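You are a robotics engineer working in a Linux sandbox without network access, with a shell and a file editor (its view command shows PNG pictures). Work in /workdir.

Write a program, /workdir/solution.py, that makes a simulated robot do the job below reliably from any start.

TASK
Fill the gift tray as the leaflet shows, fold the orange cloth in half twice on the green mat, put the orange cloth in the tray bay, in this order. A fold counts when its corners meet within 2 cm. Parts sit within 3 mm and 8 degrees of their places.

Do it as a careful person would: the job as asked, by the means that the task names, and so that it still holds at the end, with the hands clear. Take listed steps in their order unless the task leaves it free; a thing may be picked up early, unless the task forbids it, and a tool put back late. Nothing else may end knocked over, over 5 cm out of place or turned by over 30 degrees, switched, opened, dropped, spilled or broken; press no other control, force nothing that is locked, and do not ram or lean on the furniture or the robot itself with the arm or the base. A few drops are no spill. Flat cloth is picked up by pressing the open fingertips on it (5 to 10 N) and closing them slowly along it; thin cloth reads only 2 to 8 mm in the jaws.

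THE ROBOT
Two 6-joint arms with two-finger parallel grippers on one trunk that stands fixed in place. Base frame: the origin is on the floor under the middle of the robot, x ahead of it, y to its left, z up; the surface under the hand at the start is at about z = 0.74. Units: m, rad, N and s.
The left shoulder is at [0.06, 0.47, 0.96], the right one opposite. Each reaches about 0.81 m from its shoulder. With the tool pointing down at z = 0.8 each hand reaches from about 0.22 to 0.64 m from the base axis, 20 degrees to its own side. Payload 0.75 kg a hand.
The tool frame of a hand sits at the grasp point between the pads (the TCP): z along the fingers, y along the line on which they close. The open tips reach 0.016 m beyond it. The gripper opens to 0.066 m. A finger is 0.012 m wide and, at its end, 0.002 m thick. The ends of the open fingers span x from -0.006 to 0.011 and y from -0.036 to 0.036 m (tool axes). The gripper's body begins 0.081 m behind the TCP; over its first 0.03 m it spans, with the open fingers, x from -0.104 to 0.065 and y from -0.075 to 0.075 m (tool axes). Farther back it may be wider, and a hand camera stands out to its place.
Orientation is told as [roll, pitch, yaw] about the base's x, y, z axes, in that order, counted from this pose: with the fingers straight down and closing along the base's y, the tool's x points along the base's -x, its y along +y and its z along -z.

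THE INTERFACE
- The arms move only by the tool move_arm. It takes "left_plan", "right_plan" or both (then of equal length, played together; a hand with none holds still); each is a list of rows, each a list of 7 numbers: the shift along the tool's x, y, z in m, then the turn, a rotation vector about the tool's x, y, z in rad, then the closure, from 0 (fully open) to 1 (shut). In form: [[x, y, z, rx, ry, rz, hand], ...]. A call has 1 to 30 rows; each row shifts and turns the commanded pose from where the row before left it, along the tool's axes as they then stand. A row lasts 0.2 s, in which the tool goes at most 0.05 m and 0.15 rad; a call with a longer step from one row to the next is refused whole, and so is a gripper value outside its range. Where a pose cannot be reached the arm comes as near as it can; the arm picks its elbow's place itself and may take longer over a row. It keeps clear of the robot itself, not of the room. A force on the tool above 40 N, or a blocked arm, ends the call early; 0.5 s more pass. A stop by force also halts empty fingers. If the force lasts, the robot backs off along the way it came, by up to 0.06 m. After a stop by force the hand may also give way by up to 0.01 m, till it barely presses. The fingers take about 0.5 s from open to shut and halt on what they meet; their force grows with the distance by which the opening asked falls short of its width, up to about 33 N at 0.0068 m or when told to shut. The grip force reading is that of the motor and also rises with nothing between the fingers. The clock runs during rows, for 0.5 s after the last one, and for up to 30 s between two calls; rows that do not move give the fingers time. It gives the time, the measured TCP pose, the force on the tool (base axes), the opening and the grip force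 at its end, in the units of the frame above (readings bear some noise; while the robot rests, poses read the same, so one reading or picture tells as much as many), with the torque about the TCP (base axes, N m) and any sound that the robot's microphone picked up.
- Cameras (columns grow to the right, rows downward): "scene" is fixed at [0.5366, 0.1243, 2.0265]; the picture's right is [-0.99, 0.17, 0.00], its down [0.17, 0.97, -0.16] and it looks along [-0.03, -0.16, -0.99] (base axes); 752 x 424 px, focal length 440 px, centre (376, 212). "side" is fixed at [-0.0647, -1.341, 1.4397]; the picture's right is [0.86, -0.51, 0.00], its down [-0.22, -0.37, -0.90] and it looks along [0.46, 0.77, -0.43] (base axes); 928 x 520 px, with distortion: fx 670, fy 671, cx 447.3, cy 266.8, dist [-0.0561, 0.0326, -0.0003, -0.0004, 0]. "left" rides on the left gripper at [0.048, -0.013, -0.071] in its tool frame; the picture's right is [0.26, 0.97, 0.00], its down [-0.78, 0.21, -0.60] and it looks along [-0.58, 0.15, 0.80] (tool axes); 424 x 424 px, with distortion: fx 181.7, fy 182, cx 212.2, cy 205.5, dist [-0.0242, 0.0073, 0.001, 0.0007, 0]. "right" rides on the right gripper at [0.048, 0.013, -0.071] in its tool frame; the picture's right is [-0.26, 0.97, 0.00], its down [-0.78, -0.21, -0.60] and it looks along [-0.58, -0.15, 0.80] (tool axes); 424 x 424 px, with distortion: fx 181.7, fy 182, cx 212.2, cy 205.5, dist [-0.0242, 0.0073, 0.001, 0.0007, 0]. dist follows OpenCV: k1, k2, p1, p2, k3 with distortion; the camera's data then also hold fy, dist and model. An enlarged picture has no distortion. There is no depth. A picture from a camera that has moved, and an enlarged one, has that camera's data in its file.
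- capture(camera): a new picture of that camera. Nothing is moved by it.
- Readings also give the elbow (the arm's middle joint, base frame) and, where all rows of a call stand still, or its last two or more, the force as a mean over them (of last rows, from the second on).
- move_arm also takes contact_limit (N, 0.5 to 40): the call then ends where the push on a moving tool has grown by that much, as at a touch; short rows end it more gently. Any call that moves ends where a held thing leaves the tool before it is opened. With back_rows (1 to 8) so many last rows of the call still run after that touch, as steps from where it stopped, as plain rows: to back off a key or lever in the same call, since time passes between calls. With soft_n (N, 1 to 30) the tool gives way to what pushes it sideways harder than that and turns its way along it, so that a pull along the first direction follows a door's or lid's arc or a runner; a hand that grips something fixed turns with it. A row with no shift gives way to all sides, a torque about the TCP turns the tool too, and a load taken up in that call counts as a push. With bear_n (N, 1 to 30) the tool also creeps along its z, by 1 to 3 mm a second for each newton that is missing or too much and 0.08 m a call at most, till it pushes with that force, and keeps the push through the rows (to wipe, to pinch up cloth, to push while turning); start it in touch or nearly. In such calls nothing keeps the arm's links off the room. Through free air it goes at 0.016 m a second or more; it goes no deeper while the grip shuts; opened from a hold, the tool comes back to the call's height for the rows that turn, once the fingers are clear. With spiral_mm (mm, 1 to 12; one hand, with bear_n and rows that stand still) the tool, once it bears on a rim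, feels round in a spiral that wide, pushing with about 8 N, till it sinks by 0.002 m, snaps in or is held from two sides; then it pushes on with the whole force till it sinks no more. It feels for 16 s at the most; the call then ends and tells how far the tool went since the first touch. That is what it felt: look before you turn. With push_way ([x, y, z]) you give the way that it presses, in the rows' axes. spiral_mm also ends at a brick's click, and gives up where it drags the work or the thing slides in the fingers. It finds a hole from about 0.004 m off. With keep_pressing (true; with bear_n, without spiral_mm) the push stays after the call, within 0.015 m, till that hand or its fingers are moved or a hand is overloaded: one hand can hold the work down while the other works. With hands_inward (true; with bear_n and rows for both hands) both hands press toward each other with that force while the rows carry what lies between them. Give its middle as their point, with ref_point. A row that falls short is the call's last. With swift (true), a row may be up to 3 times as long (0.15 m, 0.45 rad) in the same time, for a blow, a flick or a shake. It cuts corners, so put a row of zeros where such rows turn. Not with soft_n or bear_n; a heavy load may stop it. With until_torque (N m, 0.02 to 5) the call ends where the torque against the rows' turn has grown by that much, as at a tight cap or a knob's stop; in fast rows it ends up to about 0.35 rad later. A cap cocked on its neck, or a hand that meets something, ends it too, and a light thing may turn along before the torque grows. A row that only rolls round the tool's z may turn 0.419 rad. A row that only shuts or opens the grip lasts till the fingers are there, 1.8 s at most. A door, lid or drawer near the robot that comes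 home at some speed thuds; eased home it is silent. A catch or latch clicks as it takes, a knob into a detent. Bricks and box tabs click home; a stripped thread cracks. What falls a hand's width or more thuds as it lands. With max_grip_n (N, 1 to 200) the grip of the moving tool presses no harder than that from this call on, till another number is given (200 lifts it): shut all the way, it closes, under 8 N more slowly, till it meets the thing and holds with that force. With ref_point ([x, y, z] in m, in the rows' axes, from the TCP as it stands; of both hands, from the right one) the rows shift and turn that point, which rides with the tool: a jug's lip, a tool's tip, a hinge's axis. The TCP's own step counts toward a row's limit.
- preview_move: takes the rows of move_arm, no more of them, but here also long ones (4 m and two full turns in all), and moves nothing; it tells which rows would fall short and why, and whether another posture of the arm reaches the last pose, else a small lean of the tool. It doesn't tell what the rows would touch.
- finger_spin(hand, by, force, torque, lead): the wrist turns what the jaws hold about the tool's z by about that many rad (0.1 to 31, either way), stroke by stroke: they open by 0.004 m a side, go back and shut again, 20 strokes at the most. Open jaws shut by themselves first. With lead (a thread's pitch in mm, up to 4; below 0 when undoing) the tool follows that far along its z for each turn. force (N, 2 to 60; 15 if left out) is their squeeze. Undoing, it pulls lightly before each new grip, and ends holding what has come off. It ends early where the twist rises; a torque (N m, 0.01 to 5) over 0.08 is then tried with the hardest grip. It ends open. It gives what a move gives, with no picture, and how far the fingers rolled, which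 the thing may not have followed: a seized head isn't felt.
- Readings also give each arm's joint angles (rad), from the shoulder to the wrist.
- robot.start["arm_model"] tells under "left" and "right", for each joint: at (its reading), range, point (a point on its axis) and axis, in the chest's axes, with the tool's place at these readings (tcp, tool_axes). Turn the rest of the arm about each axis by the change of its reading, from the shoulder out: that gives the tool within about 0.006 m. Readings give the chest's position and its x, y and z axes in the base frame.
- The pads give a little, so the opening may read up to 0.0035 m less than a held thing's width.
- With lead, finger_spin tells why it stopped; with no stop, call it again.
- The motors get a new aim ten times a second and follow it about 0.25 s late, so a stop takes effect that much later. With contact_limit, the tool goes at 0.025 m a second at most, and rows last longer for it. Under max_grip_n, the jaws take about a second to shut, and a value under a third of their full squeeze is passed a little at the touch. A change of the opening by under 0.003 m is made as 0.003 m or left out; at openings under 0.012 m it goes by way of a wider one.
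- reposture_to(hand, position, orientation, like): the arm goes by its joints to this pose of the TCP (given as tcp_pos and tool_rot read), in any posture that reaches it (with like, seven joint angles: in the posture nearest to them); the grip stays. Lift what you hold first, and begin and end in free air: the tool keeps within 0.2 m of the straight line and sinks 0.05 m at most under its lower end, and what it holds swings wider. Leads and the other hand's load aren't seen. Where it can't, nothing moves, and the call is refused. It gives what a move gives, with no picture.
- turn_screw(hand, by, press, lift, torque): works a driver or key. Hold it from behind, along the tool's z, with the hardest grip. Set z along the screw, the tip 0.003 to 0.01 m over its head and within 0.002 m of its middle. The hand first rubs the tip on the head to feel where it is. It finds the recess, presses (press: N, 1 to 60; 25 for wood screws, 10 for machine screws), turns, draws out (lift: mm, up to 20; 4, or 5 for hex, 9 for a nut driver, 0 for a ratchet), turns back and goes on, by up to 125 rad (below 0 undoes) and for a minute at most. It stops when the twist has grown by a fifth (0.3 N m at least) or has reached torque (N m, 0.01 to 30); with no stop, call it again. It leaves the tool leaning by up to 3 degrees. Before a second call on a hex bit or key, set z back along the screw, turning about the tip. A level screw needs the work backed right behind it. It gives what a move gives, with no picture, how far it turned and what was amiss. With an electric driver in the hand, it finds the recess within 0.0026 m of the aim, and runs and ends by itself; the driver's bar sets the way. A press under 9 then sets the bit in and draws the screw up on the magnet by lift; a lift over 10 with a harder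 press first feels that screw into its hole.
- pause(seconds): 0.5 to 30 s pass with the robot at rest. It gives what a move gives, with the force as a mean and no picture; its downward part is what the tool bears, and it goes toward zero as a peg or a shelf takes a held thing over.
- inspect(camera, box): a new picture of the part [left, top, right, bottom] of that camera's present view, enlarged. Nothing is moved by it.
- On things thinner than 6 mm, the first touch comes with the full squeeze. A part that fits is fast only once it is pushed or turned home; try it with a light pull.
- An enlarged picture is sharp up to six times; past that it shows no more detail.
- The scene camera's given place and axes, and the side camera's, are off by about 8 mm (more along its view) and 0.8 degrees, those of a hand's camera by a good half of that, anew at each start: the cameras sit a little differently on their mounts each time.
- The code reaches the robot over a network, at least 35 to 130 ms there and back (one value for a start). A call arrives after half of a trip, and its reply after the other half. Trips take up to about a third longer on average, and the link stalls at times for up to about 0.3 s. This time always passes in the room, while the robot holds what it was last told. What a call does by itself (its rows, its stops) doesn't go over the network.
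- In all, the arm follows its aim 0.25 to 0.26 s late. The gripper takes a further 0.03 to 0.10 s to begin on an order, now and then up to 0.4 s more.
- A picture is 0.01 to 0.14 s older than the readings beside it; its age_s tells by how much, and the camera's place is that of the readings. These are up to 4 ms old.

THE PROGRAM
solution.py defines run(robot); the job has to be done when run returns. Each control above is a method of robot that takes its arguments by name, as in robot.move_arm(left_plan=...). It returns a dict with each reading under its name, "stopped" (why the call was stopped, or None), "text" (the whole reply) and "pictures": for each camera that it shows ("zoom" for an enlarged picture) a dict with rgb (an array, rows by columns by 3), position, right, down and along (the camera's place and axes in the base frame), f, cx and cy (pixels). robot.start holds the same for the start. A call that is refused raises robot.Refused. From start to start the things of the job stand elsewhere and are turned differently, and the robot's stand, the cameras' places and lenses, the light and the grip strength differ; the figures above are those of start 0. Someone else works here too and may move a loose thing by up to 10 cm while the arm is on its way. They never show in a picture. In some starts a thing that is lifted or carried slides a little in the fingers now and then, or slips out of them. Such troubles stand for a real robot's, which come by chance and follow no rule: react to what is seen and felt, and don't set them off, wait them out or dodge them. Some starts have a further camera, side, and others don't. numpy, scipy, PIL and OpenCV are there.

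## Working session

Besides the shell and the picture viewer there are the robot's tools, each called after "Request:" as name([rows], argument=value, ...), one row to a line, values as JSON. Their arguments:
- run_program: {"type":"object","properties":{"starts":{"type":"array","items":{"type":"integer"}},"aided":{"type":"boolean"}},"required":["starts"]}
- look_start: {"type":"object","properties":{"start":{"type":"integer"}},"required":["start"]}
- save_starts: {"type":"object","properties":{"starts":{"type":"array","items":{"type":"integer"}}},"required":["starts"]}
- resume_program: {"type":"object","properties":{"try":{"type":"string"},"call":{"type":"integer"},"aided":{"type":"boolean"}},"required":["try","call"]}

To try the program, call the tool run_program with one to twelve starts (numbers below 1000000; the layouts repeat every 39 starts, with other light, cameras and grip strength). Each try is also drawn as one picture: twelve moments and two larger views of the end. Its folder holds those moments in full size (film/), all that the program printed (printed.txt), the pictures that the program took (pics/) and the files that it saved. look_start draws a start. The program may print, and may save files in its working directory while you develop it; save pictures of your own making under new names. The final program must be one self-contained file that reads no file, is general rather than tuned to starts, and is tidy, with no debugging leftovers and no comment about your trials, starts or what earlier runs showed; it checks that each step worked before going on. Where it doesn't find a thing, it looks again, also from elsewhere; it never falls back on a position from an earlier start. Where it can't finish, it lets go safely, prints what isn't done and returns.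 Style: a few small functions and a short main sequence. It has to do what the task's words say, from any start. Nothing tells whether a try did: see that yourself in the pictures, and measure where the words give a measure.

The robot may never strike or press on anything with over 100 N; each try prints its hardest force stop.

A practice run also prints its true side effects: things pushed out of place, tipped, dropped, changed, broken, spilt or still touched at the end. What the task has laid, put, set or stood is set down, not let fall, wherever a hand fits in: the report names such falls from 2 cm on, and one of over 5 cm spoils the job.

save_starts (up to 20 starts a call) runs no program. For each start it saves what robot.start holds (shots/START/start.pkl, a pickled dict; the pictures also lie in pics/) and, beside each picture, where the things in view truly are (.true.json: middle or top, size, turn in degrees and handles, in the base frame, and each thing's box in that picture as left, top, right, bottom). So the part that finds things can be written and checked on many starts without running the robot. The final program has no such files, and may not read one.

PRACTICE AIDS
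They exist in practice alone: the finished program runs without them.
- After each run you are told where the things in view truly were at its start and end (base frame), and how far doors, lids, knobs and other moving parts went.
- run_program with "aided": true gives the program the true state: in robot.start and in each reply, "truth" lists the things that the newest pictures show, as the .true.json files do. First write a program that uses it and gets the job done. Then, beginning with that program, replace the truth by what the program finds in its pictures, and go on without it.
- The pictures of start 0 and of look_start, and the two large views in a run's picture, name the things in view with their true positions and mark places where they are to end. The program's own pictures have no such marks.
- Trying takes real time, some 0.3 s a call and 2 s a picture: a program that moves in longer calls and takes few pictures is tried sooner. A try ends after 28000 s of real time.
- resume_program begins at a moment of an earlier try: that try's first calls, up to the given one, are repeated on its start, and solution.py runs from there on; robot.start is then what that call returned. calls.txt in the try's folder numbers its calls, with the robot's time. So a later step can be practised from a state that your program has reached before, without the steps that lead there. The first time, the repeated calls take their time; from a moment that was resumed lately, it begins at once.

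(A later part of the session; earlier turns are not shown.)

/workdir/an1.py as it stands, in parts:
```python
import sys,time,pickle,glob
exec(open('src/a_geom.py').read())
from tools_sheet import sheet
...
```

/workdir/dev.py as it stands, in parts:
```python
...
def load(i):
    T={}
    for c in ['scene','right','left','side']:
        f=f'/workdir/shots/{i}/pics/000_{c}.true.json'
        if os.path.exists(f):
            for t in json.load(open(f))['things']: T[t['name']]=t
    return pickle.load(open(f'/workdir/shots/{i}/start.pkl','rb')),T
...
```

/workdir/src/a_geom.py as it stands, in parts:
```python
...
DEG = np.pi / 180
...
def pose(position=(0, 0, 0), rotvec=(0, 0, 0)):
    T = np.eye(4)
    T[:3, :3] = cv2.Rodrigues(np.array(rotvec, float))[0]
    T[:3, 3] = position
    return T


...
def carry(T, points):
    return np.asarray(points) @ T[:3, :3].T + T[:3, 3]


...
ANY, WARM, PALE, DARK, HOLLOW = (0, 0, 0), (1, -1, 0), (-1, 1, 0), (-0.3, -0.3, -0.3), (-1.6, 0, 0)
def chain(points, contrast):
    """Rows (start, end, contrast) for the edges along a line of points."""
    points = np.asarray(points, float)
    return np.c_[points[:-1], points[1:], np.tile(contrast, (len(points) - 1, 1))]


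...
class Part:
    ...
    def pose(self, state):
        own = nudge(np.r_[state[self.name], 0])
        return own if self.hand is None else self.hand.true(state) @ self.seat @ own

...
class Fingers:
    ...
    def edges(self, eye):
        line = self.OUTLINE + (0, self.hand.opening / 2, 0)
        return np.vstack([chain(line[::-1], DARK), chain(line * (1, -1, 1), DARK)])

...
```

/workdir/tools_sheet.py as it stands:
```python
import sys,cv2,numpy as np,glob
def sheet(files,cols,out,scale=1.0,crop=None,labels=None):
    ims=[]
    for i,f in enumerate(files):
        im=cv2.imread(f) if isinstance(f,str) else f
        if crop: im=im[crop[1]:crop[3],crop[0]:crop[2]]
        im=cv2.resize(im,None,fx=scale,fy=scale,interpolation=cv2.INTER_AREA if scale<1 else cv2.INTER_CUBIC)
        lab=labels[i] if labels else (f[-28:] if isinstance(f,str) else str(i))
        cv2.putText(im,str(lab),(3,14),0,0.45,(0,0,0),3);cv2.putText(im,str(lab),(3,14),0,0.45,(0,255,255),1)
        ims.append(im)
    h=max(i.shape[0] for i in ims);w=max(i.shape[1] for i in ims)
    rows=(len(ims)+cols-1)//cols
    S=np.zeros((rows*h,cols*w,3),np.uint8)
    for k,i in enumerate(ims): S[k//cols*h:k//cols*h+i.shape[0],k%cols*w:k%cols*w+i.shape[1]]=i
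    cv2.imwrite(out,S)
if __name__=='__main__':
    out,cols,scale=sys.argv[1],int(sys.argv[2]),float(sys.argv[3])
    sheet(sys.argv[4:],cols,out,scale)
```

```bash
cd /workdir; python3 - <<'E'
s=open('src/a_geom.py').read()
s=s.replace("np.vstack([chain(line[::-1], DARK), chain(line * (1, -1, 1), DARK)])","np.vstack([chain(line, DARK), chain(line[::-1] * (1, -1, 1), DARK)])")
open('src/a_geom.py','w').write(s)
E
python3 an1.py | grep -v dp
cat > an2.py <<'E'
import pickle,glob
exec(open('src/a_geom.py').read())
J6=[0,1,3,4,5,6]
def fk(m,q):
    T=np.eye(4);pts=[];axs=[]
    for j in J6:
        p,a=np.array(m['point'][j])+[0,0,.96],np.array(m['axis'][j])
        pts.append(carry(T,p));axs.append(T[:3,:3]@a)
        T=T@pose(p)@pose(rotvec=a*(q[j]-m['at'][j]))@pose(-p)
    return np.array(pts),np.array(axs),carry(T,np.array(m['tcp'])+[0,0,.96])
def jac(m,q,tcp):
    P,A,_=fk(m,q);return np.vstack([np.cross(A,tcp-P).T,A.T]),P,A
def torque(P,A,tcp):
    coms=[(P[1]+P[2])/2,(P[2]+P[4])/2,(P[4]+tcp)/2];ms=[1.2,1.2,.9];first=[1,2,4]
    return np.array([sum(m*np.cross(c-P[j],[0,0,-9.8])@A[j] for c,m,f in zip(coms,ms,[1,3,5]) if j<=f) for j in range(6)])
np.set_printoptions(suppress=True,linewidth=200)
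if __name__=='__main__':
 for f in sorted(glob.glob('runs/*/err2.pkl')):
    M,out=pickle.load(open(f,'rb'))
    for side in['right','left']:
        print(f,side);prev=None;E=[]
        for sd,q,read,e,C,cp,cR in out:
            if sd!=side: continue
            J,P,A=jac(M[side],q,read[:3,3]);R=read[:3,:3];tw=np.r_[R@e[:3],R@e[3:]]
            dq=np.linalg.solve(J,tw)/DEG;lag=np.linalg.solve(J,np.r_[cp-read[:3,3],Rotation.from_matrix(cR@R.T).as_rotvec()])/DEG
            E.append((J,tw,torque(P,A,read[:3,3]),lag,R))
            if '34' in f and side=='right': print(q[J6].round(1),'dq',dq.round(1),'tau',E[-1][2].round(1),'lag',lag.round(2))
        W=np.array([1e3]*3+[1/DEG*4]*3)
        for name,fn in [('offs',lambda J,t,l,R:J),('offs+tau',lambda J,t,l,R:np.c_[J,(J*t)[:,1:5]]),('offs+tau+lag',lambda J,t,l,R:np.c_[J,(J*t)[:,1:5],J*np.tanh(l/.2)]),('offs+tau+tool',lambda J,t,l,R:np.c_[J,(J*t)[:,1:5],np.kron(np.eye(2),R)]),('all',lambda J,t,l,R:np.c_[J,(J*t)[:,1:5],J*np.tanh(l/.2),np.kron(np.eye(2),R)])]:
            X=np.vstack([fn(J,t,l,R)*W[:,None] for J,tw,t,l,R in E]);y=np.concatenate([tw*W for J,tw,t,l,R in E])
            c=np.linalg.solve(X.T@X+np.eye(X.shape[1])/.02**2,X.T@y);r=(y-X@c).reshape(-1,6)
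            print(name,(r.std(0)/[1,1,1,4,4,4]).round(2),(c/DEG).round(2) if name in('offs','all') else '')
E
python3 an2.py
```

```text
right 1.0 [ 1.1  3.4  9.1  3.7 -4.1  7.5] [0.41 0.4  0.3  4.46 4.54 2.28] 0.05059027671813965
left 0.9717514124293786 [-3.2 -0.8  0.9 -2.2  1.4 -5.1] [0.49 0.47 0.35 4.9  4.97 2.65] 0.039330482482910156
right 0.8873239436619719 [ 0.6 -2.5 10.3 -1.5 -4.1  0.6] [0.42 0.38 0.3  4.43 4.63 2.32] 0.044812679290771484
left 0.9945054945054945 [-1.9  5.2  4.1 -2.2  1.4 -3.4] [0.44 0.44 0.32 4.64 4.64 2.32] 0.04289388656616211
right 0.9054726368159204 [-0.3 -4.4  6.5 -1.1  0.7  2.4] [0.47 0.41 0.33 4.68 4.94 2.53] 0.042961835861206055
left 0.9625668449197861 [ 1.3  3.9  5.   0.1 -3.  -0.4] [0.45 0.44 0.31 4.67 4.73 2.34] 0.04873991012573242
runs/009_start13/err2.pkl right
offs [0.7  1.69 0.66 0.33 0.18 0.1 ] [ 0.19 -0.56  0.79  0.17 -1.54 -0.99]
offs+tau [0.72 1.63 0.55 0.33 0.17 0.09] 
offs+tau+lag [0.78 1.19 0.56 0.27 0.19 0.15] 
offs+tau+tool [0.68 0.57 0.55 0.24 0.14 0.1 ] 
all [0.6  0.55 0.53 0.23 0.14 0.11] [ 0.13 -0.76 -0.37  0.19 -1.6  -0.54  0.03  0.27  0.27  0.17  0.04 -0.03 -0.04  0.11  0.03  0.05  0.1   0.03  0.01  0.07  0.26 -0.51]
runs/009_start13/err2.pkl left
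offs [1.28 0.65 2.3  0.44 0.26 0.22] [-0.47 -0.28  0.99  0.88 -0.9   0.44]
offs+tau [1.29 0.65 2.31 0.41 0.26 0.22] 
offs+tau+lag [1.36 0.76 2.13 0.34 0.28 0.21] 
offs+tau+tool [0.9  0.62 2.18 0.19 0.2  0.2 ] 
all [1.   0.61 1.98 0.17 0.2  0.19] [-0.54 -0.4   1.23  0.99 -0.19  0.16 -0.02 -0.14 -0.16  0.4  -0.04  0.2   0.11 -0.05  0.05 -0.02 -0.04 -0.04  0.2  -0.29 -0.37 -0.15]
runs/009_start34/err2.pkl right
[ 0.3 -0.1  2.1  0.   1.1  0.3] dq [-1.8 -0.  -0.2  3.3  0.5 -0.8] tau [ 0.   4.7  3.9 -0.  -0.  -0. ] lag [ 0.43  0.31 -0.45 -0.26 -0.12  0.38]
[0.2 0.2 1.8 0.  1.1 0.2] dq [-1.   0.3 -0.4  2.7  0.5  0.3] tau [ 0.   7.3  3.9 -0.  -0.  -0. ] lag [-0.13  0.06  0.07 -0.35 -0.23 -0.07]
[-0.   0.4  1.6  0.   1.1 -1.6] dq [-1.2  0.2 -0.3  3.5  0.3 -0.2] tau [ 0.   8.8  3.9  0.  -0.  -0. ] lag [-0.23  0.19 -0.26 -0.28 -0.18 -0.06]
[-0.1  0.4  1.6  0.3  1.1 -1.7] dq [-1.2  0.4 -0.6  3.4  0.8 -0.1] tau [ 0.   8.7  3.9 -0.2 -0.   0. ] lag [-0.04 -0.12  0.54 -0.42 -0.51  0.36]
[ 0.1  0.4  1.6  0.   1.1 -0.7] dq [-1.3  0.1 -0.3  3.3  0.5 -0.2] tau [ 0.   8.8  4.  -0.   0.  -0. ] lag [ 0.09  0.38 -0.33 -0.46  0.05  0.13]
[0.4 0.5 1.4 0.  1.2 1.9] dq [-1.3 -0.1 -0.   3.2  0.6 -0. ] tau [ 0.   9.5  4.1 -0.   0.   0. ] lag [ 0.15  0.11  0.13 -0.25 -0.13  0.44]
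[0.4 0.5 1.4 0.  1.2 1.2] dq [-1.3 -0.3  0.3  3.1  0.2 -0.1] tau [ 0.   9.6  4.1 -0.   0.   0. ] lag [ 0.07 -0.06  0.37 -0.19 -0.46 -0.07]
[0.6 0.7 1.2 0.  1.3 2.1] dq [-1.3 -0.4  0.4  3.2  0.4 -0.1] tau [ 0.  10.4  4.3  0.   0.  -0. ] lag [ 0.17 -0.43  0.95  0.05 -0.83  0.09]
[ 0.7  0.4  1.6 -0.   1.1  2.3] dq [-1.2 -0.5  0.6  3.1  0.2 -0.1] tau [ 0.   8.6  3.9  0.  -0.  -0. ] lag [ 0.1  -1.51  0.99  0.17 -0.68  0.06]
[ 0.9  0.3  1.9 -0.   1.   1.7] dq [-1.2 -1.1  1.4  2.7 -0.6 -0.2] tau [ 0.   7.3  3.7  0.  -0.  -0. ] lag [ 0.07 -1.14  0.64  0.17 -0.53 -0.42]
[ 0.8  0.1  2.1 -0.   1.   0.8] dq [-1.5 -0.3  0.5  3.  -0.3 -0.3] tau [ 0.   5.7  3.5  0.  -0.   0. ] lag [-0.06 -0.91  0.61  0.22 -0.59 -0.12]
[ 1.  -0.1  2.3 -0.4  0.7  1.1] dq [-2.  -0.8  0.4  4.   0.1 -1.4] tau [0.  4.7 3.5 0.2 0.1 0. ] lag [ 0.32 -0.59  0.14  0.42 -0.11 -0.38]
[ 0.6  0.3  1.8 -0.   1.1  0.6] dq [-1.6 -0.5  0.5  3.5  0.  -0.8] tau [0.  7.7 3.9 0.  0.  0. ] lag [-0.08  0.62 -0.52  0.28  0.15 -0.09]
[0.5 0.4 1.7 0.3 1.2 1.1] dq [-1.3 -0.5  0.6  3.1 -0.  -0.3] tau [ 0.   8.1  3.8 -0.2 -0.1  0. ] lag [-0.15  0.22  0.17  0.33 -0.41  0.44]
[0.5 0.5 1.5 0.1 1.  2.5] dq [-1.3 -0.3  0.2  3.3  0.6 -0.2] tau [ 0.   9.2  4.2 -0.1  0.1  0. ] lag [ 0.2  -0.03  0.43 -0.17 -0.83  0.09]
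[ 0.2 -0.2  2.4  0.   0.9 -0.5] dq [-1.6 -0.2  0.6  3.3 -0.8 -0.8] tau [ 0.   3.6  3.5 -0.  -0.  -0. ] lag [ 0.   -0.52  0.36 -0.41 -0.08  0.02]
[-0.  -0.4  2.7  0.5  0.5 -1. ] dq [-2.2  0.2 -0.3  4.5  1.  -2.1] tau [ 0.   2.   3.6 -0.2  0.2  0. ] lag [-0.01 -0.47  0.37 -0.84 -0.22  0.5 ]
[-0.1  0.1  2.1  0.   1.  -1.3] dq [-1.4  0.3 -0.5  3.6  0.7 -0.7] tau [ 0.   6.   3.6 -0.   0.   0. ] lag [ 0.51  0.29 -0.3  -1.09  0.11  0.68]
[ 0.3 -0.1  2.1  0.   1.1  0.3] dq [-1.7 -0.1 -0.1  3.3  0.4 -0.9] tau [ 0.   4.8  3.9 -0.  -0.  -0. ] lag [ 0.16 -0.82  0.16 -0.25  0.14  0.07]
[0.2 0.2 1.8 0.  1.1 0.2] dq [-1.1  0.1 -0.1  2.8  0.1 -0.2] tau [ 0.   7.3  3.9 -0.  -0.  -0. ] lag [-0.32  0.22 -0.29 -0.24  0.04 -0.31]
[0.2 0.3 1.8 0.  1.1 0.2] dq [-1.1  0.2 -0.4  2.9  0.5 -0. ] tau [ 0.   7.4  3.9 -0.  -0.  -0. ] lag [ 0.19 -1.21 -0.12 -0.44 -0.04  0.26]
[0.2 0.2 1.8 0.  1.1 0.2] dq [-1.1  0.1 -0.1  2.8  0.1 -0.2] tau [ 0.   7.4  3.9 -0.  -0.  -0. ] lag [-0.04 -0.3   0.6  -0.4  -0.38  0.35]
[ 0.2  0.3  1.8 -0.   1.1  0.2] dq [-1.2  0.2 -0.4  3.1  0.6 -0.2] tau [ 0.   7.4  3.9  0.  -0.  -0. ] lag [-0.05 -0.85 -0.25  0.17  0.05 -0.48]
[0.2 0.2 1.8 0.  1.1 0.2] dq [-1.1  0.1 -0.1  2.8  0.1 -0.2] tau [ 0.   7.3  3.9 -0.   0.   0. ] lag [-0.04  0.34 -0.34 -0.67  0.13  0.12]
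[0.2 0.3 1.8 0.  1.1 0.2] dq [-1.   0.2 -0.3  2.8  0.3 -0. ] tau [ 0.   7.5  3.9 -0.  -0.  -0. ] lag [-0.16 -1.27  0.66 -0.27 -0.54  0.04]
[0.2 0.3 1.8 0.  1.1 0.2] dq [-1.   0.2 -0.3  2.8  0.3  0. ] tau [ 0.   7.4  3.9 -0.  -0.  -0. ] lag [ 0.05 -0.82 -0.34 -0.17  0.18  0.22]
[0.2 0.3 1.8 0.  1.1 0.2] dq [-1.   0.2 -0.4  2.8  0.4  0. ] tau [ 0.   7.5  3.9  0.  -0.  -0. ] lag [-0.27 -1.42  0.58 -0.   -0.13 -0.17]
[0.2 0.3 1.8 0.  1.1 0.2] dq [-1.1  0.1 -0.1  2.8  0.1 -0.1] tau [ 0.   7.4  3.9 -0.  -0.  -0. ] lag [ 0.25 -1.24  0.79 -0.74 -0.72  0.52]
offs [1.14 1.28 0.8  0.26 0.22 0.15] [-1.24 -0.07 -0.02  3.08  0.29 -0.21]
offs+tau [1.13 1.27 0.84 0.26 0.21 0.15] 
offs+tau+lag [1.11 1.13 0.84 0.26 0.22 0.15] 
offs+tau+tool [0.49 1.   0.78 0.25 0.2  0.15] 
all [0.47 0.96 0.78 0.25 0.2  0.14] [-1.12 -0.08  0.67  3.13  0.22 -0.07  0.   -0.15 -0.14  0.24 -0.08  0.01 -0.    0.02  0.01 -0.02 -0.07 -0.07 -0.04  0.   -0.14 -0.06]
runs/009_start34/err2.pkl left
offs [1.15 2.98 2.02 0.33 0.24 0.17] [-0.56 -0.5   0.82  1.9  -1.23  3.2 ]
offs+tau [1.08 3.01 2.04 0.31 0.25 0.17] 
offs+tau+lag [1.03 2.81 2.03 0.33 0.26 0.19] 
offs+tau+tool [0.96 2.36 2.06 0.16 0.17 0.18] 
all [0.83 2.27 2.06 0.13 0.17 0.17] [-0.69  0.05  0.65  2.21 -0.94  1.56 -0.04 -0.05  0.05  0.37  0.05 -0.02 -0.12  0.32  0.09 -0.09  0.09 -0.08  0.01 -0.2  -0.39 -1.51]
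runs/009_start4/err2.pkl right
offs [0.89 0.77 0.68 0.25 0.17 0.1 ] [-0.12 -0.15  0.27  0.28 -0.17 -1.37]
offs+tau [0.73 0.77 0.76 0.24 0.15 0.1 ] 
offs+tau+lag [0.74 0.68 0.75 0.22 0.16 0.1 ] 
offs+tau+tool [0.3  0.41 0.67 0.1  0.11 0.09] 
all [0.25 0.37 0.66 0.1  0.11 0.08] [-0.1  -0.06  0.27  0.38  0.03 -0.7  -0.01 -0.03  0.03  0.09  0.01  0.    0.01 -0.11  0.02  0.02 -0.04 -0.06  0.02  0.06 -0.34 -0.73]
runs/009_start4/err2.pkl left
offs [0.52 1.8  1.22 0.17 0.25 0.16] [ 1.46 -0.47  0.82 -2.25 -2.2   4.53]
offs+tau [0.43 1.81 0.94 0.17 0.23 0.16] 
offs+tau+lag [0.5  1.66 0.84 0.14 0.28 0.11] 
offs+tau+tool [0.59 0.96 0.97 0.16 0.18 0.14] 
all [0.58 0.88 0.88 0.12 0.22 0.1 ] [ 1.44 -0.82  0.39 -2.25 -2.01  2.34  0.04  0.03 -0.03  1.06 -0.01  0.11 -0.1   0.17  0.01 -0.13  0.05 -0.09  0.03  0.14 -0.15 -2.29]
```

```bash
cd /workdir && ls -la && cat src/a_geom.py
```

```text
total 72
drwxr-xr-x  8 agent agent 4096 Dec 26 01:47 .
drwxr-xr-x 22 root  root  4096 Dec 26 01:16 ..
-rw-r--r--  1 agent agent 2969 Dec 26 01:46 an1.py
-rw-r--r--  1 agent agent 2088 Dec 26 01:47 an2.py
-rw-r--r--  1 agent agent 2906 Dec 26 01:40 base.py
-rw-r--r--  1 agent agent 1174 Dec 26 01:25 dev.py
-rw-r--r--  1 agent agent 3311 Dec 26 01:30 fit1.py
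-rw-r--r--  1 agent agent 2858 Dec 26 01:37 fit2.py
-rw-r--r--  1 agent agent  443 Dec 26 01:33 last.py
drwxr-xr-x  2 agent agent 4096 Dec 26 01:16 pics
drwxr-xr-x 11 agent agent 4096 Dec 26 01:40 runs
drwxr-xr-x 42 agent agent 4096 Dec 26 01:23 shots
-rw-r--r--  1 agent agent 5337 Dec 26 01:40 solution.py
drwxr-xr-x  2 agent agent 4096 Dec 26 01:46 src
drwxr-xr-x  3 agent agent 4096 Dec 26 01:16 start0
drwxr-xr-x  2 agent agent 4096 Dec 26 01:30 tmp
-rw-r--r--  1 agent agent  959 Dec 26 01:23 tools_sheet.py
import cv2
import numpy as np
from scipy.ndimage import gaussian_filter, map_coordinates
from scipy.spatial.transform import Rotation

TABLE = 0.74
UP = np.array([0.0, 0.0, 1.0])
MM = 0.001
DEG = np.pi / 180

# Half length, half width, wall, rim height and floor height of the tray.
TRAY_X, TRAY_Y, WALL, RIM, FLOOR = 0.153, 0.122, 0.006, 0.024, 0.005
BAY_X, BLOCK_X, WELL_X, WELL_FLOOR = -0.031, 0.085, 0.116, 0.012
# The leaflet's row of wells from left to right: (y on the tray, radius).
WELLS = {"stand": (0.094, 0.0147), "blue jar": (0.053, 0.0197), "bell": (0.0023, 0.0227),
         "green jar": (-0.046, 0.0197), "candlestick": (-0.092, 0.0177)}

# Profiles of the turned parts as (radius, height) in mm.
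JAR = [(16.2, 0), (18, 1.8), (18, 32), (16.5, 37.5), (12, 42), (2.6, 44.5), (4.3, 47), (1.7, 51)]
PROFILES = {
    "stand": [(11.2, 0), (13, 2), (13, 30), (11.3, 34)],
    "blue jar": JAR,
    "green jar": JAR,
    "bell": [(20, 0), (21, 1), (21, 2.5), (19, 6.5), (17.3, 14), (14.5, 29), (12, 34), (5.6, 38.5),
             (6.7, 50), (6.7, 74), (4, 79)],
    "candlestick": [(15, 0), (16, 1), (16, 3.5), (5.6, 9), (5.6, 22), (13, 27), (13, 43), (14, 45), (14, 46)],
    "candle": [(9, 0), (10, 1), (10, 45.5), (1.5, 51)],
    "stick": [(5, 0), (6, 1), (6, 30), (3, 36)],
}


# ---------------------------------------------------------------- poses

def pose(position=(0, 0, 0), rotvec=(0, 0, 0)):
    T = np.eye(4)
    T[:3, :3] = cv2.Rodrigues(np.array(rotvec, float))[0]
    T[:3, 3] = position
    return T


def nudge(v):
    """The pose of a six-vector: a shift and a rotation vector."""
    return pose(v[:3], v[3:])


def six(T):
    return np.r_[T[:3, 3], Rotation.from_matrix(T[:3, :3]).as_rotvec()]


def inv(T):
    out = np.eye(4)
    out[:3, :3] = T[:3, :3].T
    out[:3, 3] = -T[:3, 3] @ T[:3, :3]
    return out


def carry(T, points):
    return np.asarray(points) @ T[:3, :3].T + T[:3, 3]


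def unit(v):
    return v / np.maximum(np.linalg.norm(v, axis=-1, keepdims=True), 1e-12)


def tool_pose(position, yaw=0.0, tilt=0.0, roll=0.0):
    """Fingers down, the camera's side facing away from yaw, the tips leaning toward yaw by tilt."""
    T = np.eye(4)
    T[:3, :3] = Rotation.from_euler("xyz", [roll, -tilt, yaw]).as_matrix() @ np.diag([-1.0, 1, -1])
    T[:3, 3] = position
    return T


def circle(radius, z, n=48):
    a = np.linspace(0, 2 * np.pi, n + 1)
    return np.c_[radius * np.cos(a), radius * np.sin(a), np.full(n + 1, z)]


# ---------------------------------------------------------------- pictures

class View:
    """One picture with its lens; stated is the camera's pose as the robot tells it."""

    def __init__(self, picture):
        self.rgb = np.asarray(picture["rgb"])
        self.size = np.array(self.rgb.shape[1::-1])
        self.focal = np.array([picture["f"], picture.get("fy", picture["f"])])
        self.centre = np.array([picture["cx"], picture["cy"]])
        self.dist = np.array(picture.get("dist", np.zeros(5)), float)
        self.stated = pose(picture["position"])
        axes = np.column_stack([picture[k] for k in ("right", "down", "along")])
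        self.stated[:3, :3] = Rotation.from_matrix(axes).as_matrix()
        self.smooth = cv2.GaussianBlur(self.rgb.astype(np.float32), (0, 0), 0.7)

    def project(self, points):
        """Pixels of points in the camera's frame."""
        xy = np.clip(points[..., :2] / np.maximum(points[..., 2:], 1e-3), -3, 3)
        x, y = xy[..., 0], xy[..., 1]
        k1, k2, p1, p2, k3 = self.dist
        r = x * x + y * y
        bent = xy * (1 + r * (k1 + r * (k2 + r * k3)))[..., None]
        bent += np.stack([2 * p1 * x * y + p2 * (r + 2 * x * x), p1 * (r + 2 * y * y) + 2 * p2 * x * y], -1)
        return self.centre + self.focal * bent

    def shows(self, pixels, margin=2):
        return ((pixels > margin) & (pixels < self.size - margin)).all(-1)

    def colours(self, pixels):
        at = [pixels[..., 1] - 0.5, pixels[..., 0] - 0.5]
        return np.stack([map_coordinates(self.smooth[..., c], at, order=1, mode="nearest") for c in range(3)], -1)

    def edge_profiles(self, pixels, normals, contrast, offsets):
        """Along each normal: how surely the wanted kind of edge is there (0 to 1), and how steep it is."""
        line = pixels[:, None] + offsets[None, :, None] * normals[:, None]
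        inner, outer = self.colours(line - normals[:, None]), self.colours(line + normals[:, None])
        change = np.log(inner + 12) - np.log(outer + 12)
        light = change.mean(-1)
        any_hue = np.sqrt(((change - light[..., None]) ** 2).sum(-1) * 2 + 0.05 * light ** 2)
        strength = np.where(contrast.any(1)[:, None], (change * contrast[:, None]).sum(-1), any_hue)
        sure = np.clip((strength - 0.05) / 0.17, 0, 1) * self.shows(line)
        return sure, np.linalg.norm(inner - outer, axis=-1)


# ---------------------------------------------------------------- models of what is seen

# How the log colour falls across an edge, from its left to its right as seen from outside the body.
ANY, WARM, PALE, DARK, HOLLOW = (0, 0, 0), (1, -1, 0), (-1, 1, 0), (-0.3, -0.3, -0.3), (-1.6, 0, 0)


def chain(points, contrast):
    """Rows (start, end, contrast) for the edges along a line of points."""
    points = np.asarray(points, float)
    return np.c_[points[:-1], points[1:], np.tile(contrast, (len(points) - 1, 1))]


def ray_points(eye, points, axis, levels):
    """Where the rays from eye through the points cross the levels, and how far along that is."""
    way = points - eye
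    t = (levels[None] - eye[axis]) / np.where(abs(way[:, axis]) < 1e-9, 1e-9, way[:, axis])[:, None]
    return eye + t[..., None] * way[:, None], t


class Part:
    """A turned part. It stands on a level or rides in a hand; its numbers are kept under its name."""

    def __init__(self, name):
        self.name, self.keys = name, [name]
        self.radii, self.heights = np.array(PROFILES[name], float).T * MM
        self.radius, self.height = self.radii.max(), self.heights[-1]
        self.levels = np.unique(np.r_[self.heights, np.arange(0, self.height, 0.002)])
        self.hand = None

    def pose(self, state):
        own = nudge(np.r_[state[self.name], 0])
        return own if self.hand is None else self.hand.true(state) @ self.seat @ own

    def edges(self, eye):
        rows = [chain(circle(r, z), ANY) for r, z in zip(self.radii, self.heights)]
        heading, away = np.arctan2(eye[1], eye[0]), max(np.hypot(*eye[:2]), 1e-6)
        for i, slope in enumerate(np.diff(self.radii) / np.diff(self.heights)):
            grazing = (self.radii[i] + slope * (eye[2] - self.heights[i])) / away
            for a in (heading + np.arccos(grazing) * np.array([-1, 1]) if abs(grazing) < 1 else []):
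                r, z = self.radii[i:i + 2], self.heights[i:i + 2]
                rows.append(chain(np.c_[r * np.cos(a), r * np.sin(a), z], ANY))
        rows = np.vstack(rows)
        return rows[~self.hides(eye, (rows[:, :3] + rows[:, 3:6]) / 2, -0.15 * MM, np.inf)]

    def hides(self, eye, points, margin=0.001, reach=1.0):
        at, t = ray_points(eye, points, 2, self.levels)
        inside = np.hypot(at[..., 0], at[..., 1]) < np.interp(self.levels, self.heights, self.radii) + margin
        return (inside & (t > 0) & (t < reach)).any(1)


class Tray:
    keys = ["tray"]

    def pose(self, state):
        x, y, yaw = state["tray"]
        return pose((x, y, TABLE), UP * yaw)

    def edges(self, eye):
        rows = [chain(circle(r, RIM) + (WELL_X, y, 0), HOLLOW) for y, r in WELLS.values()]
        for out in np.array([(1.0, 0, 0), (0, 1, 0), (-1, 0, 0), (0, -1, 0)]):
            along = np.cross(UP, out)
            half, length = abs(out) @ (TRAY_X, TRAY_Y, 0), abs(along) @ (TRAY_X, TRAY_Y, 0)
            line = np.linspace(-1, 1, 31)[:, None] * along * (length - 0.012)
            outer, inner = line + out * half, line[::-1] + out * (half - WALL)
            outer[:, 2] = RIM if eye @ out < half else 0
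            inner[:, 2] = np.where((eye @ out > half - WALL) | (inner[:, 0] > BLOCK_X), RIM, FLOOR)
            rows += [chain(outer, WARM), chain(inner, PALE)]
        rows = np.vstack(rows)
        low = (rows[:, 2] == FLOOR) | (rows[:, 5] == FLOOR)
        crossing = ray_points(eye, rows[:, :3], 2, np.array([RIM]))[0][:, 0]
        in_bay = (abs(crossing[:, :2] - (BAY_X, 0)) < TRAY_Y - WALL).all(1)
        return rows[~low | (in_bay & (rows[:, 2] == rows[:, 5]))]

    def hides(self, eye, points):
        at = ray_points(eye, points, 2, np.array([RIM]))[0][:, 0]
        return (points[:, 2] < RIM + MM) & (abs(at[:, :2]) < (TRAY_X + MM, TRAY_Y + MM)).all(1)


def in_fingers(points, opening, margin):
    """Which points of the tool's frame lie within margin of a finger."""
    x, y, z = points[..., 0], abs(points[..., 1]) - opening / 2, points[..., 2]
    levels = [-0.081, -0.045, -0.028, -0.015, 0.0175]
    return ((z < 0.0175 + margin) & (z > -0.081)
            & (x > np.interp(z, levels, [-0.026, -0.023, -0.017, -0.0125, -0.0015]) - margin)
            & (x < np.interp(z, levels, [0.026, 0.025, 0.019, 0.015, 0.0085]) + margin)
            & (y > np.interp(z, levels, [0.002, 0.005, 0.004, 0.003, 0.0]) - margin)
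            & (y < np.interp(z, levels, [0.042, 0.042, 0.031, 0.015, 0.002]) + margin))


class Fingers:
    """The two fingers as the hand's own camera sees them."""
    keys = []
    OUTLINE = np.array([(15.1, 14.6, -15), (8.4, 0.65, 17.7), (-1.4, 0.1, 16.4), (-21.2, 5.5, -40)]) * MM

    def __init__(self, hand):
        self.hand = hand

    def pose(self, state):
        return self.hand.true(state)

    def edges(self, eye):
        line = self.OUTLINE + (0, self.hand.opening / 2, 0)
        return np.vstack([chain(line, DARK), chain(line[::-1] * (1, -1, 1), DARK)])

    def hides(self, eye, points):
        at, t = ray_points(eye, points, 2, np.arange(-0.064, 0.0185, 0.0015))
        lean = in_fingers(at, self.hand.opening, 0.0012) & (t > 0) & (t < 1)
        return lean.any(1) | (points[:, 2] < eye[2] + 0.01)


# ---------------------------------------------------------------- fitting models to pictures

class Belief(dict):
    """Named groups of numbers with their joint covariance, updated picture by picture."""

    def __init__(self):
        super().__init__()
        self.slots, self.cov = {}, np.zeros((0, 0))

    def reset(self, name, mean, sigma):
        if name not in self.slots:
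            self.slots[name] = len(self.cov) + np.arange(len(sigma))
            self.cov = np.pad(self.cov, (0, len(sigma)))
        slot = self.slots[name]
        self[name] = np.zeros(len(slot)) + mean
        self.cov[slot] = self.cov[:, slot] = 0
        self.cov[slot, slot] = np.square(sigma)

    def loosen(self, name, sigma):
        self.cov[self.slots[name], self.slots[name]] += np.square(sigma)

    def sigma(self, name):
        return np.sqrt(np.diag(self.cov)[self.slots[name]])

    def modes(self, names):
        """Columns by which all numbers move for independent unit errors in the named ones."""
        rows = np.concatenate([self.slots[n] for n in dict.fromkeys(names)])
        root = np.linalg.cholesky(self.cov[np.ix_(rows, rows)] + 1e-14 * np.eye(len(rows)))
        return np.linalg.solve(root, self.cov[rows]).T

    def shifted(self, change):
        return {name: self[name] + change[slot] for name, slot in self.slots.items()}


class Outline:
    """Points along the visible edges of some bodies, and how their pixels move with the modes."""

    def __init__(self, view, camera, bodies, covers, belief, modes, e):
        def placed(e):
            state = belief.shifted(modes @ e)
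            to_camera = inv(camera.pose(state))
            return [to_camera @ b.pose(state) for b in bodies]

        state = belief.shifted(modes @ e)
        here = placed(e)
        others = np.array([placed(e + 1e-3 * step) for step in np.eye(len(e))])
        blocks = [(b, inv(b.pose(state)) @ camera.pose(state)) for b in covers]
        columns = []
        for i, (body, T) in enumerate(zip(bodies, here)):
            points, tangents, contrast = self.sample(view, body.edges(inv(T)[:3, 3]), T)
            seen = view.shows(view.project(carry(T, points)), 4)
            for cover, to_cover in blocks:
                if cover is not body:
                    seen[seen] = ~cover.hides(to_cover[:3, 3], carry(to_cover @ T, points[seen]))
            points, tangents, contrast = points[seen], tangents[seen], contrast[seen]
            pixels = view.project(carry(T, points))
            along = unit(view.project(carry(T, points + 1e-5 * tangents)) - pixels)
            moved = view.project(np.einsum("kij,nj->nki", others[:, i, :3], np.c_[points, np.ones(len(points))]))
            columns.append((pixels, along[:, ::-1] * (-1, 1), contrast, (moved - pixels[:, None]) / 1e-3,
                            np.full(len(points), i)))
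        self.pixels, self.normals, self.contrast, motion, self.owner = map(np.concatenate, zip(*columns))
        self.slopes = np.einsum("nki,ni->nk", motion, self.normals)
        self.counts = np.bincount(self.owner, minlength=len(bodies))

    @staticmethod
    def sample(view, rows, T):
        ends = carry(T, rows[:, :6].reshape(-1, 2, 3))
        pixels = view.project(ends)
        useful = (ends[..., 2] > 0.01).all(1) & view.shows(pixels, -view.size.min() / 2).any(1)
        rows, lengths = rows[useful], np.linalg.norm(pixels[useful, 1] - pixels[useful, 0], axis=1)
        total = np.r_[0, np.cumsum(lengths)]
        at = np.interp(np.arange(1, total[-1], max(2.5, total[-1] / 400)), total, np.arange(len(total)))
        rows, way = rows[at.astype(int)], rows[at.astype(int), 3:6] - rows[at.astype(int), :3]
        return rows[:, :3] + (at % 1)[:, None] * way, unit(way), rows[:, 6:]


def coarse_match(view, outline, e, spread, rng):
    """The best of many random tries round e, drawn ever closer. Gives it and the spread left."""
    reach = int(np.clip(3.5 * np.sqrt((outline.slopes ** 2).sum(1).max()) * spread, 5, 70))
    sure, _ = view.edge_profiles(outline.pixels, outline.normals, outline.contrast, np.arange(-reach, reach + 1.0))
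    weights = 1 / np.sqrt(outline.counts[outline.owner] + 30)
    sure = np.pad(sure * weights[:, None], ((0, 0), (1, 1)))
    best, root = np.zeros(len(e)), np.eye(len(e)) * spread
    for _ in range(6):
        tries = best + rng.standard_normal((1200, len(e))) @ root
        blur = max(0.3 * np.sqrt(((outline.slopes @ root.T) ** 2).sum(1).mean()), 0.7)
        soft = gaussian_filter(sure, (0, blur), mode="constant") * np.sqrt(1 + (blur / 1.2) ** 2)
        columns = np.clip(np.rint(tries @ outline.slopes.T).astype(int) + reach + 1, 0, 2 * reach + 2)
        score = 3 * np.minimum(soft, weights[:, None])[np.arange(len(sure)), columns].sum(1)
        elite = tries[np.argsort(score - 0.5 * ((e + tries) ** 2).sum(1))[-60:]]
        best = elite.mean(0)
        root = np.linalg.cholesky(np.cov(elite.T) + 0.15 * root.T @ root).T
    return e + best


def fine_match(view, outline, e, reach):
    """One robust step toward the nearest edges. Gives e, its information, and which points lie on edges."""
    offsets = np.arange(-reach - 0.5, reach + 0.6, 0.5)
    sure, steep = view.edge_profiles(outline.pixels, outline.normals, outline.contrast, offsets)
    peak = np.zeros(steep.shape, bool)
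    peak[:, 1:-1] = (steep[:, 1:-1] >= steep[:, :-2]) & (steep[:, 1:-1] > steep[:, 2:])
    merit = peak * sure * steep ** 0.5 * np.exp(-0.5 * (offsets / reach) ** 2)
    rows, k = np.arange(len(merit)), merit.argmax(1).clip(1, len(offsets) - 2)
    a, b, c = steep[rows, k - 1], steep[rows, k], steep[rows, k + 1]
    found = offsets[k] + 0.25 * np.clip((a - c) / np.minimum(a - 2 * b + c, -1e-6), -1, 1)
    trust = (merit[rows, k] > 0) * sure[rows, k] / (0.6 ** 2 * (1 + outline.counts[outline.owner] / 25))
    step = np.zeros(len(e))
    for scale in np.geomspace(reach, max(0.6, reach / 4), 5):
        weighted = outline.slopes.T * trust / (1 + ((found - outline.slopes @ step) / scale) ** 2)
        information = np.eye(len(e)) + weighted @ outline.slopes
        step = np.linalg.solve(information, weighted @ found - e)
    return e + step, information, (trust > 0) & (sure[rows, k] > 0.3) & (abs(found - outline.slopes @ step) < 1.5)


class Fit:
    """Matches bodies to a view. support tells the share of each outline that lies on edges; keep() adopts it."""

    def __init__(self, belief, view, camera, bodies, covers=()):
        self.belief, self.modes = belief, belief.modes(camera.keys + [k for b in bodies for k in b.keys])
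        self.e, self.information = np.zeros(self.modes.shape[1]), np.eye(self.modes.shape[1])
        self.support, self.counts = dict.fromkeys(bodies, 0.0), dict.fromkeys(bodies, 0)
        rng = np.random.default_rng(0)
        for spread, reach in ((1.2, 0), (0.4, 0), (0, 5), (0, 3), (0, 2)):
            self.outline = outline = Outline(view, camera, bodies, covers, belief, self.modes, self.e)
            if len(outline.pixels) < 8:
                return
            if reach:
                self.e, self.information, self.on_edge = fine_match(view, outline, self.e, reach)
            elif np.sqrt((outline.slopes ** 2).sum(1).mean()) * spread > 1.5:
                self.e = coarse_match(view, outline, self.e, spread, rng)
        hits = np.bincount(outline.owner, self.on_edge, len(bodies))
        self.support = dict(zip(bodies, hits / np.maximum(outline.counts, 1)))
        self.counts = dict(zip(bodies, outline.counts))

    def state(self):
        return self.belief.shifted(self.modes @ self.e)

    def keep(self):
        self.belief.update(self.state())
        self.belief.cov -= self.modes @ (np.eye(len(self.e)) - np.linalg.inv(self.information)) @ self.modes.T
```

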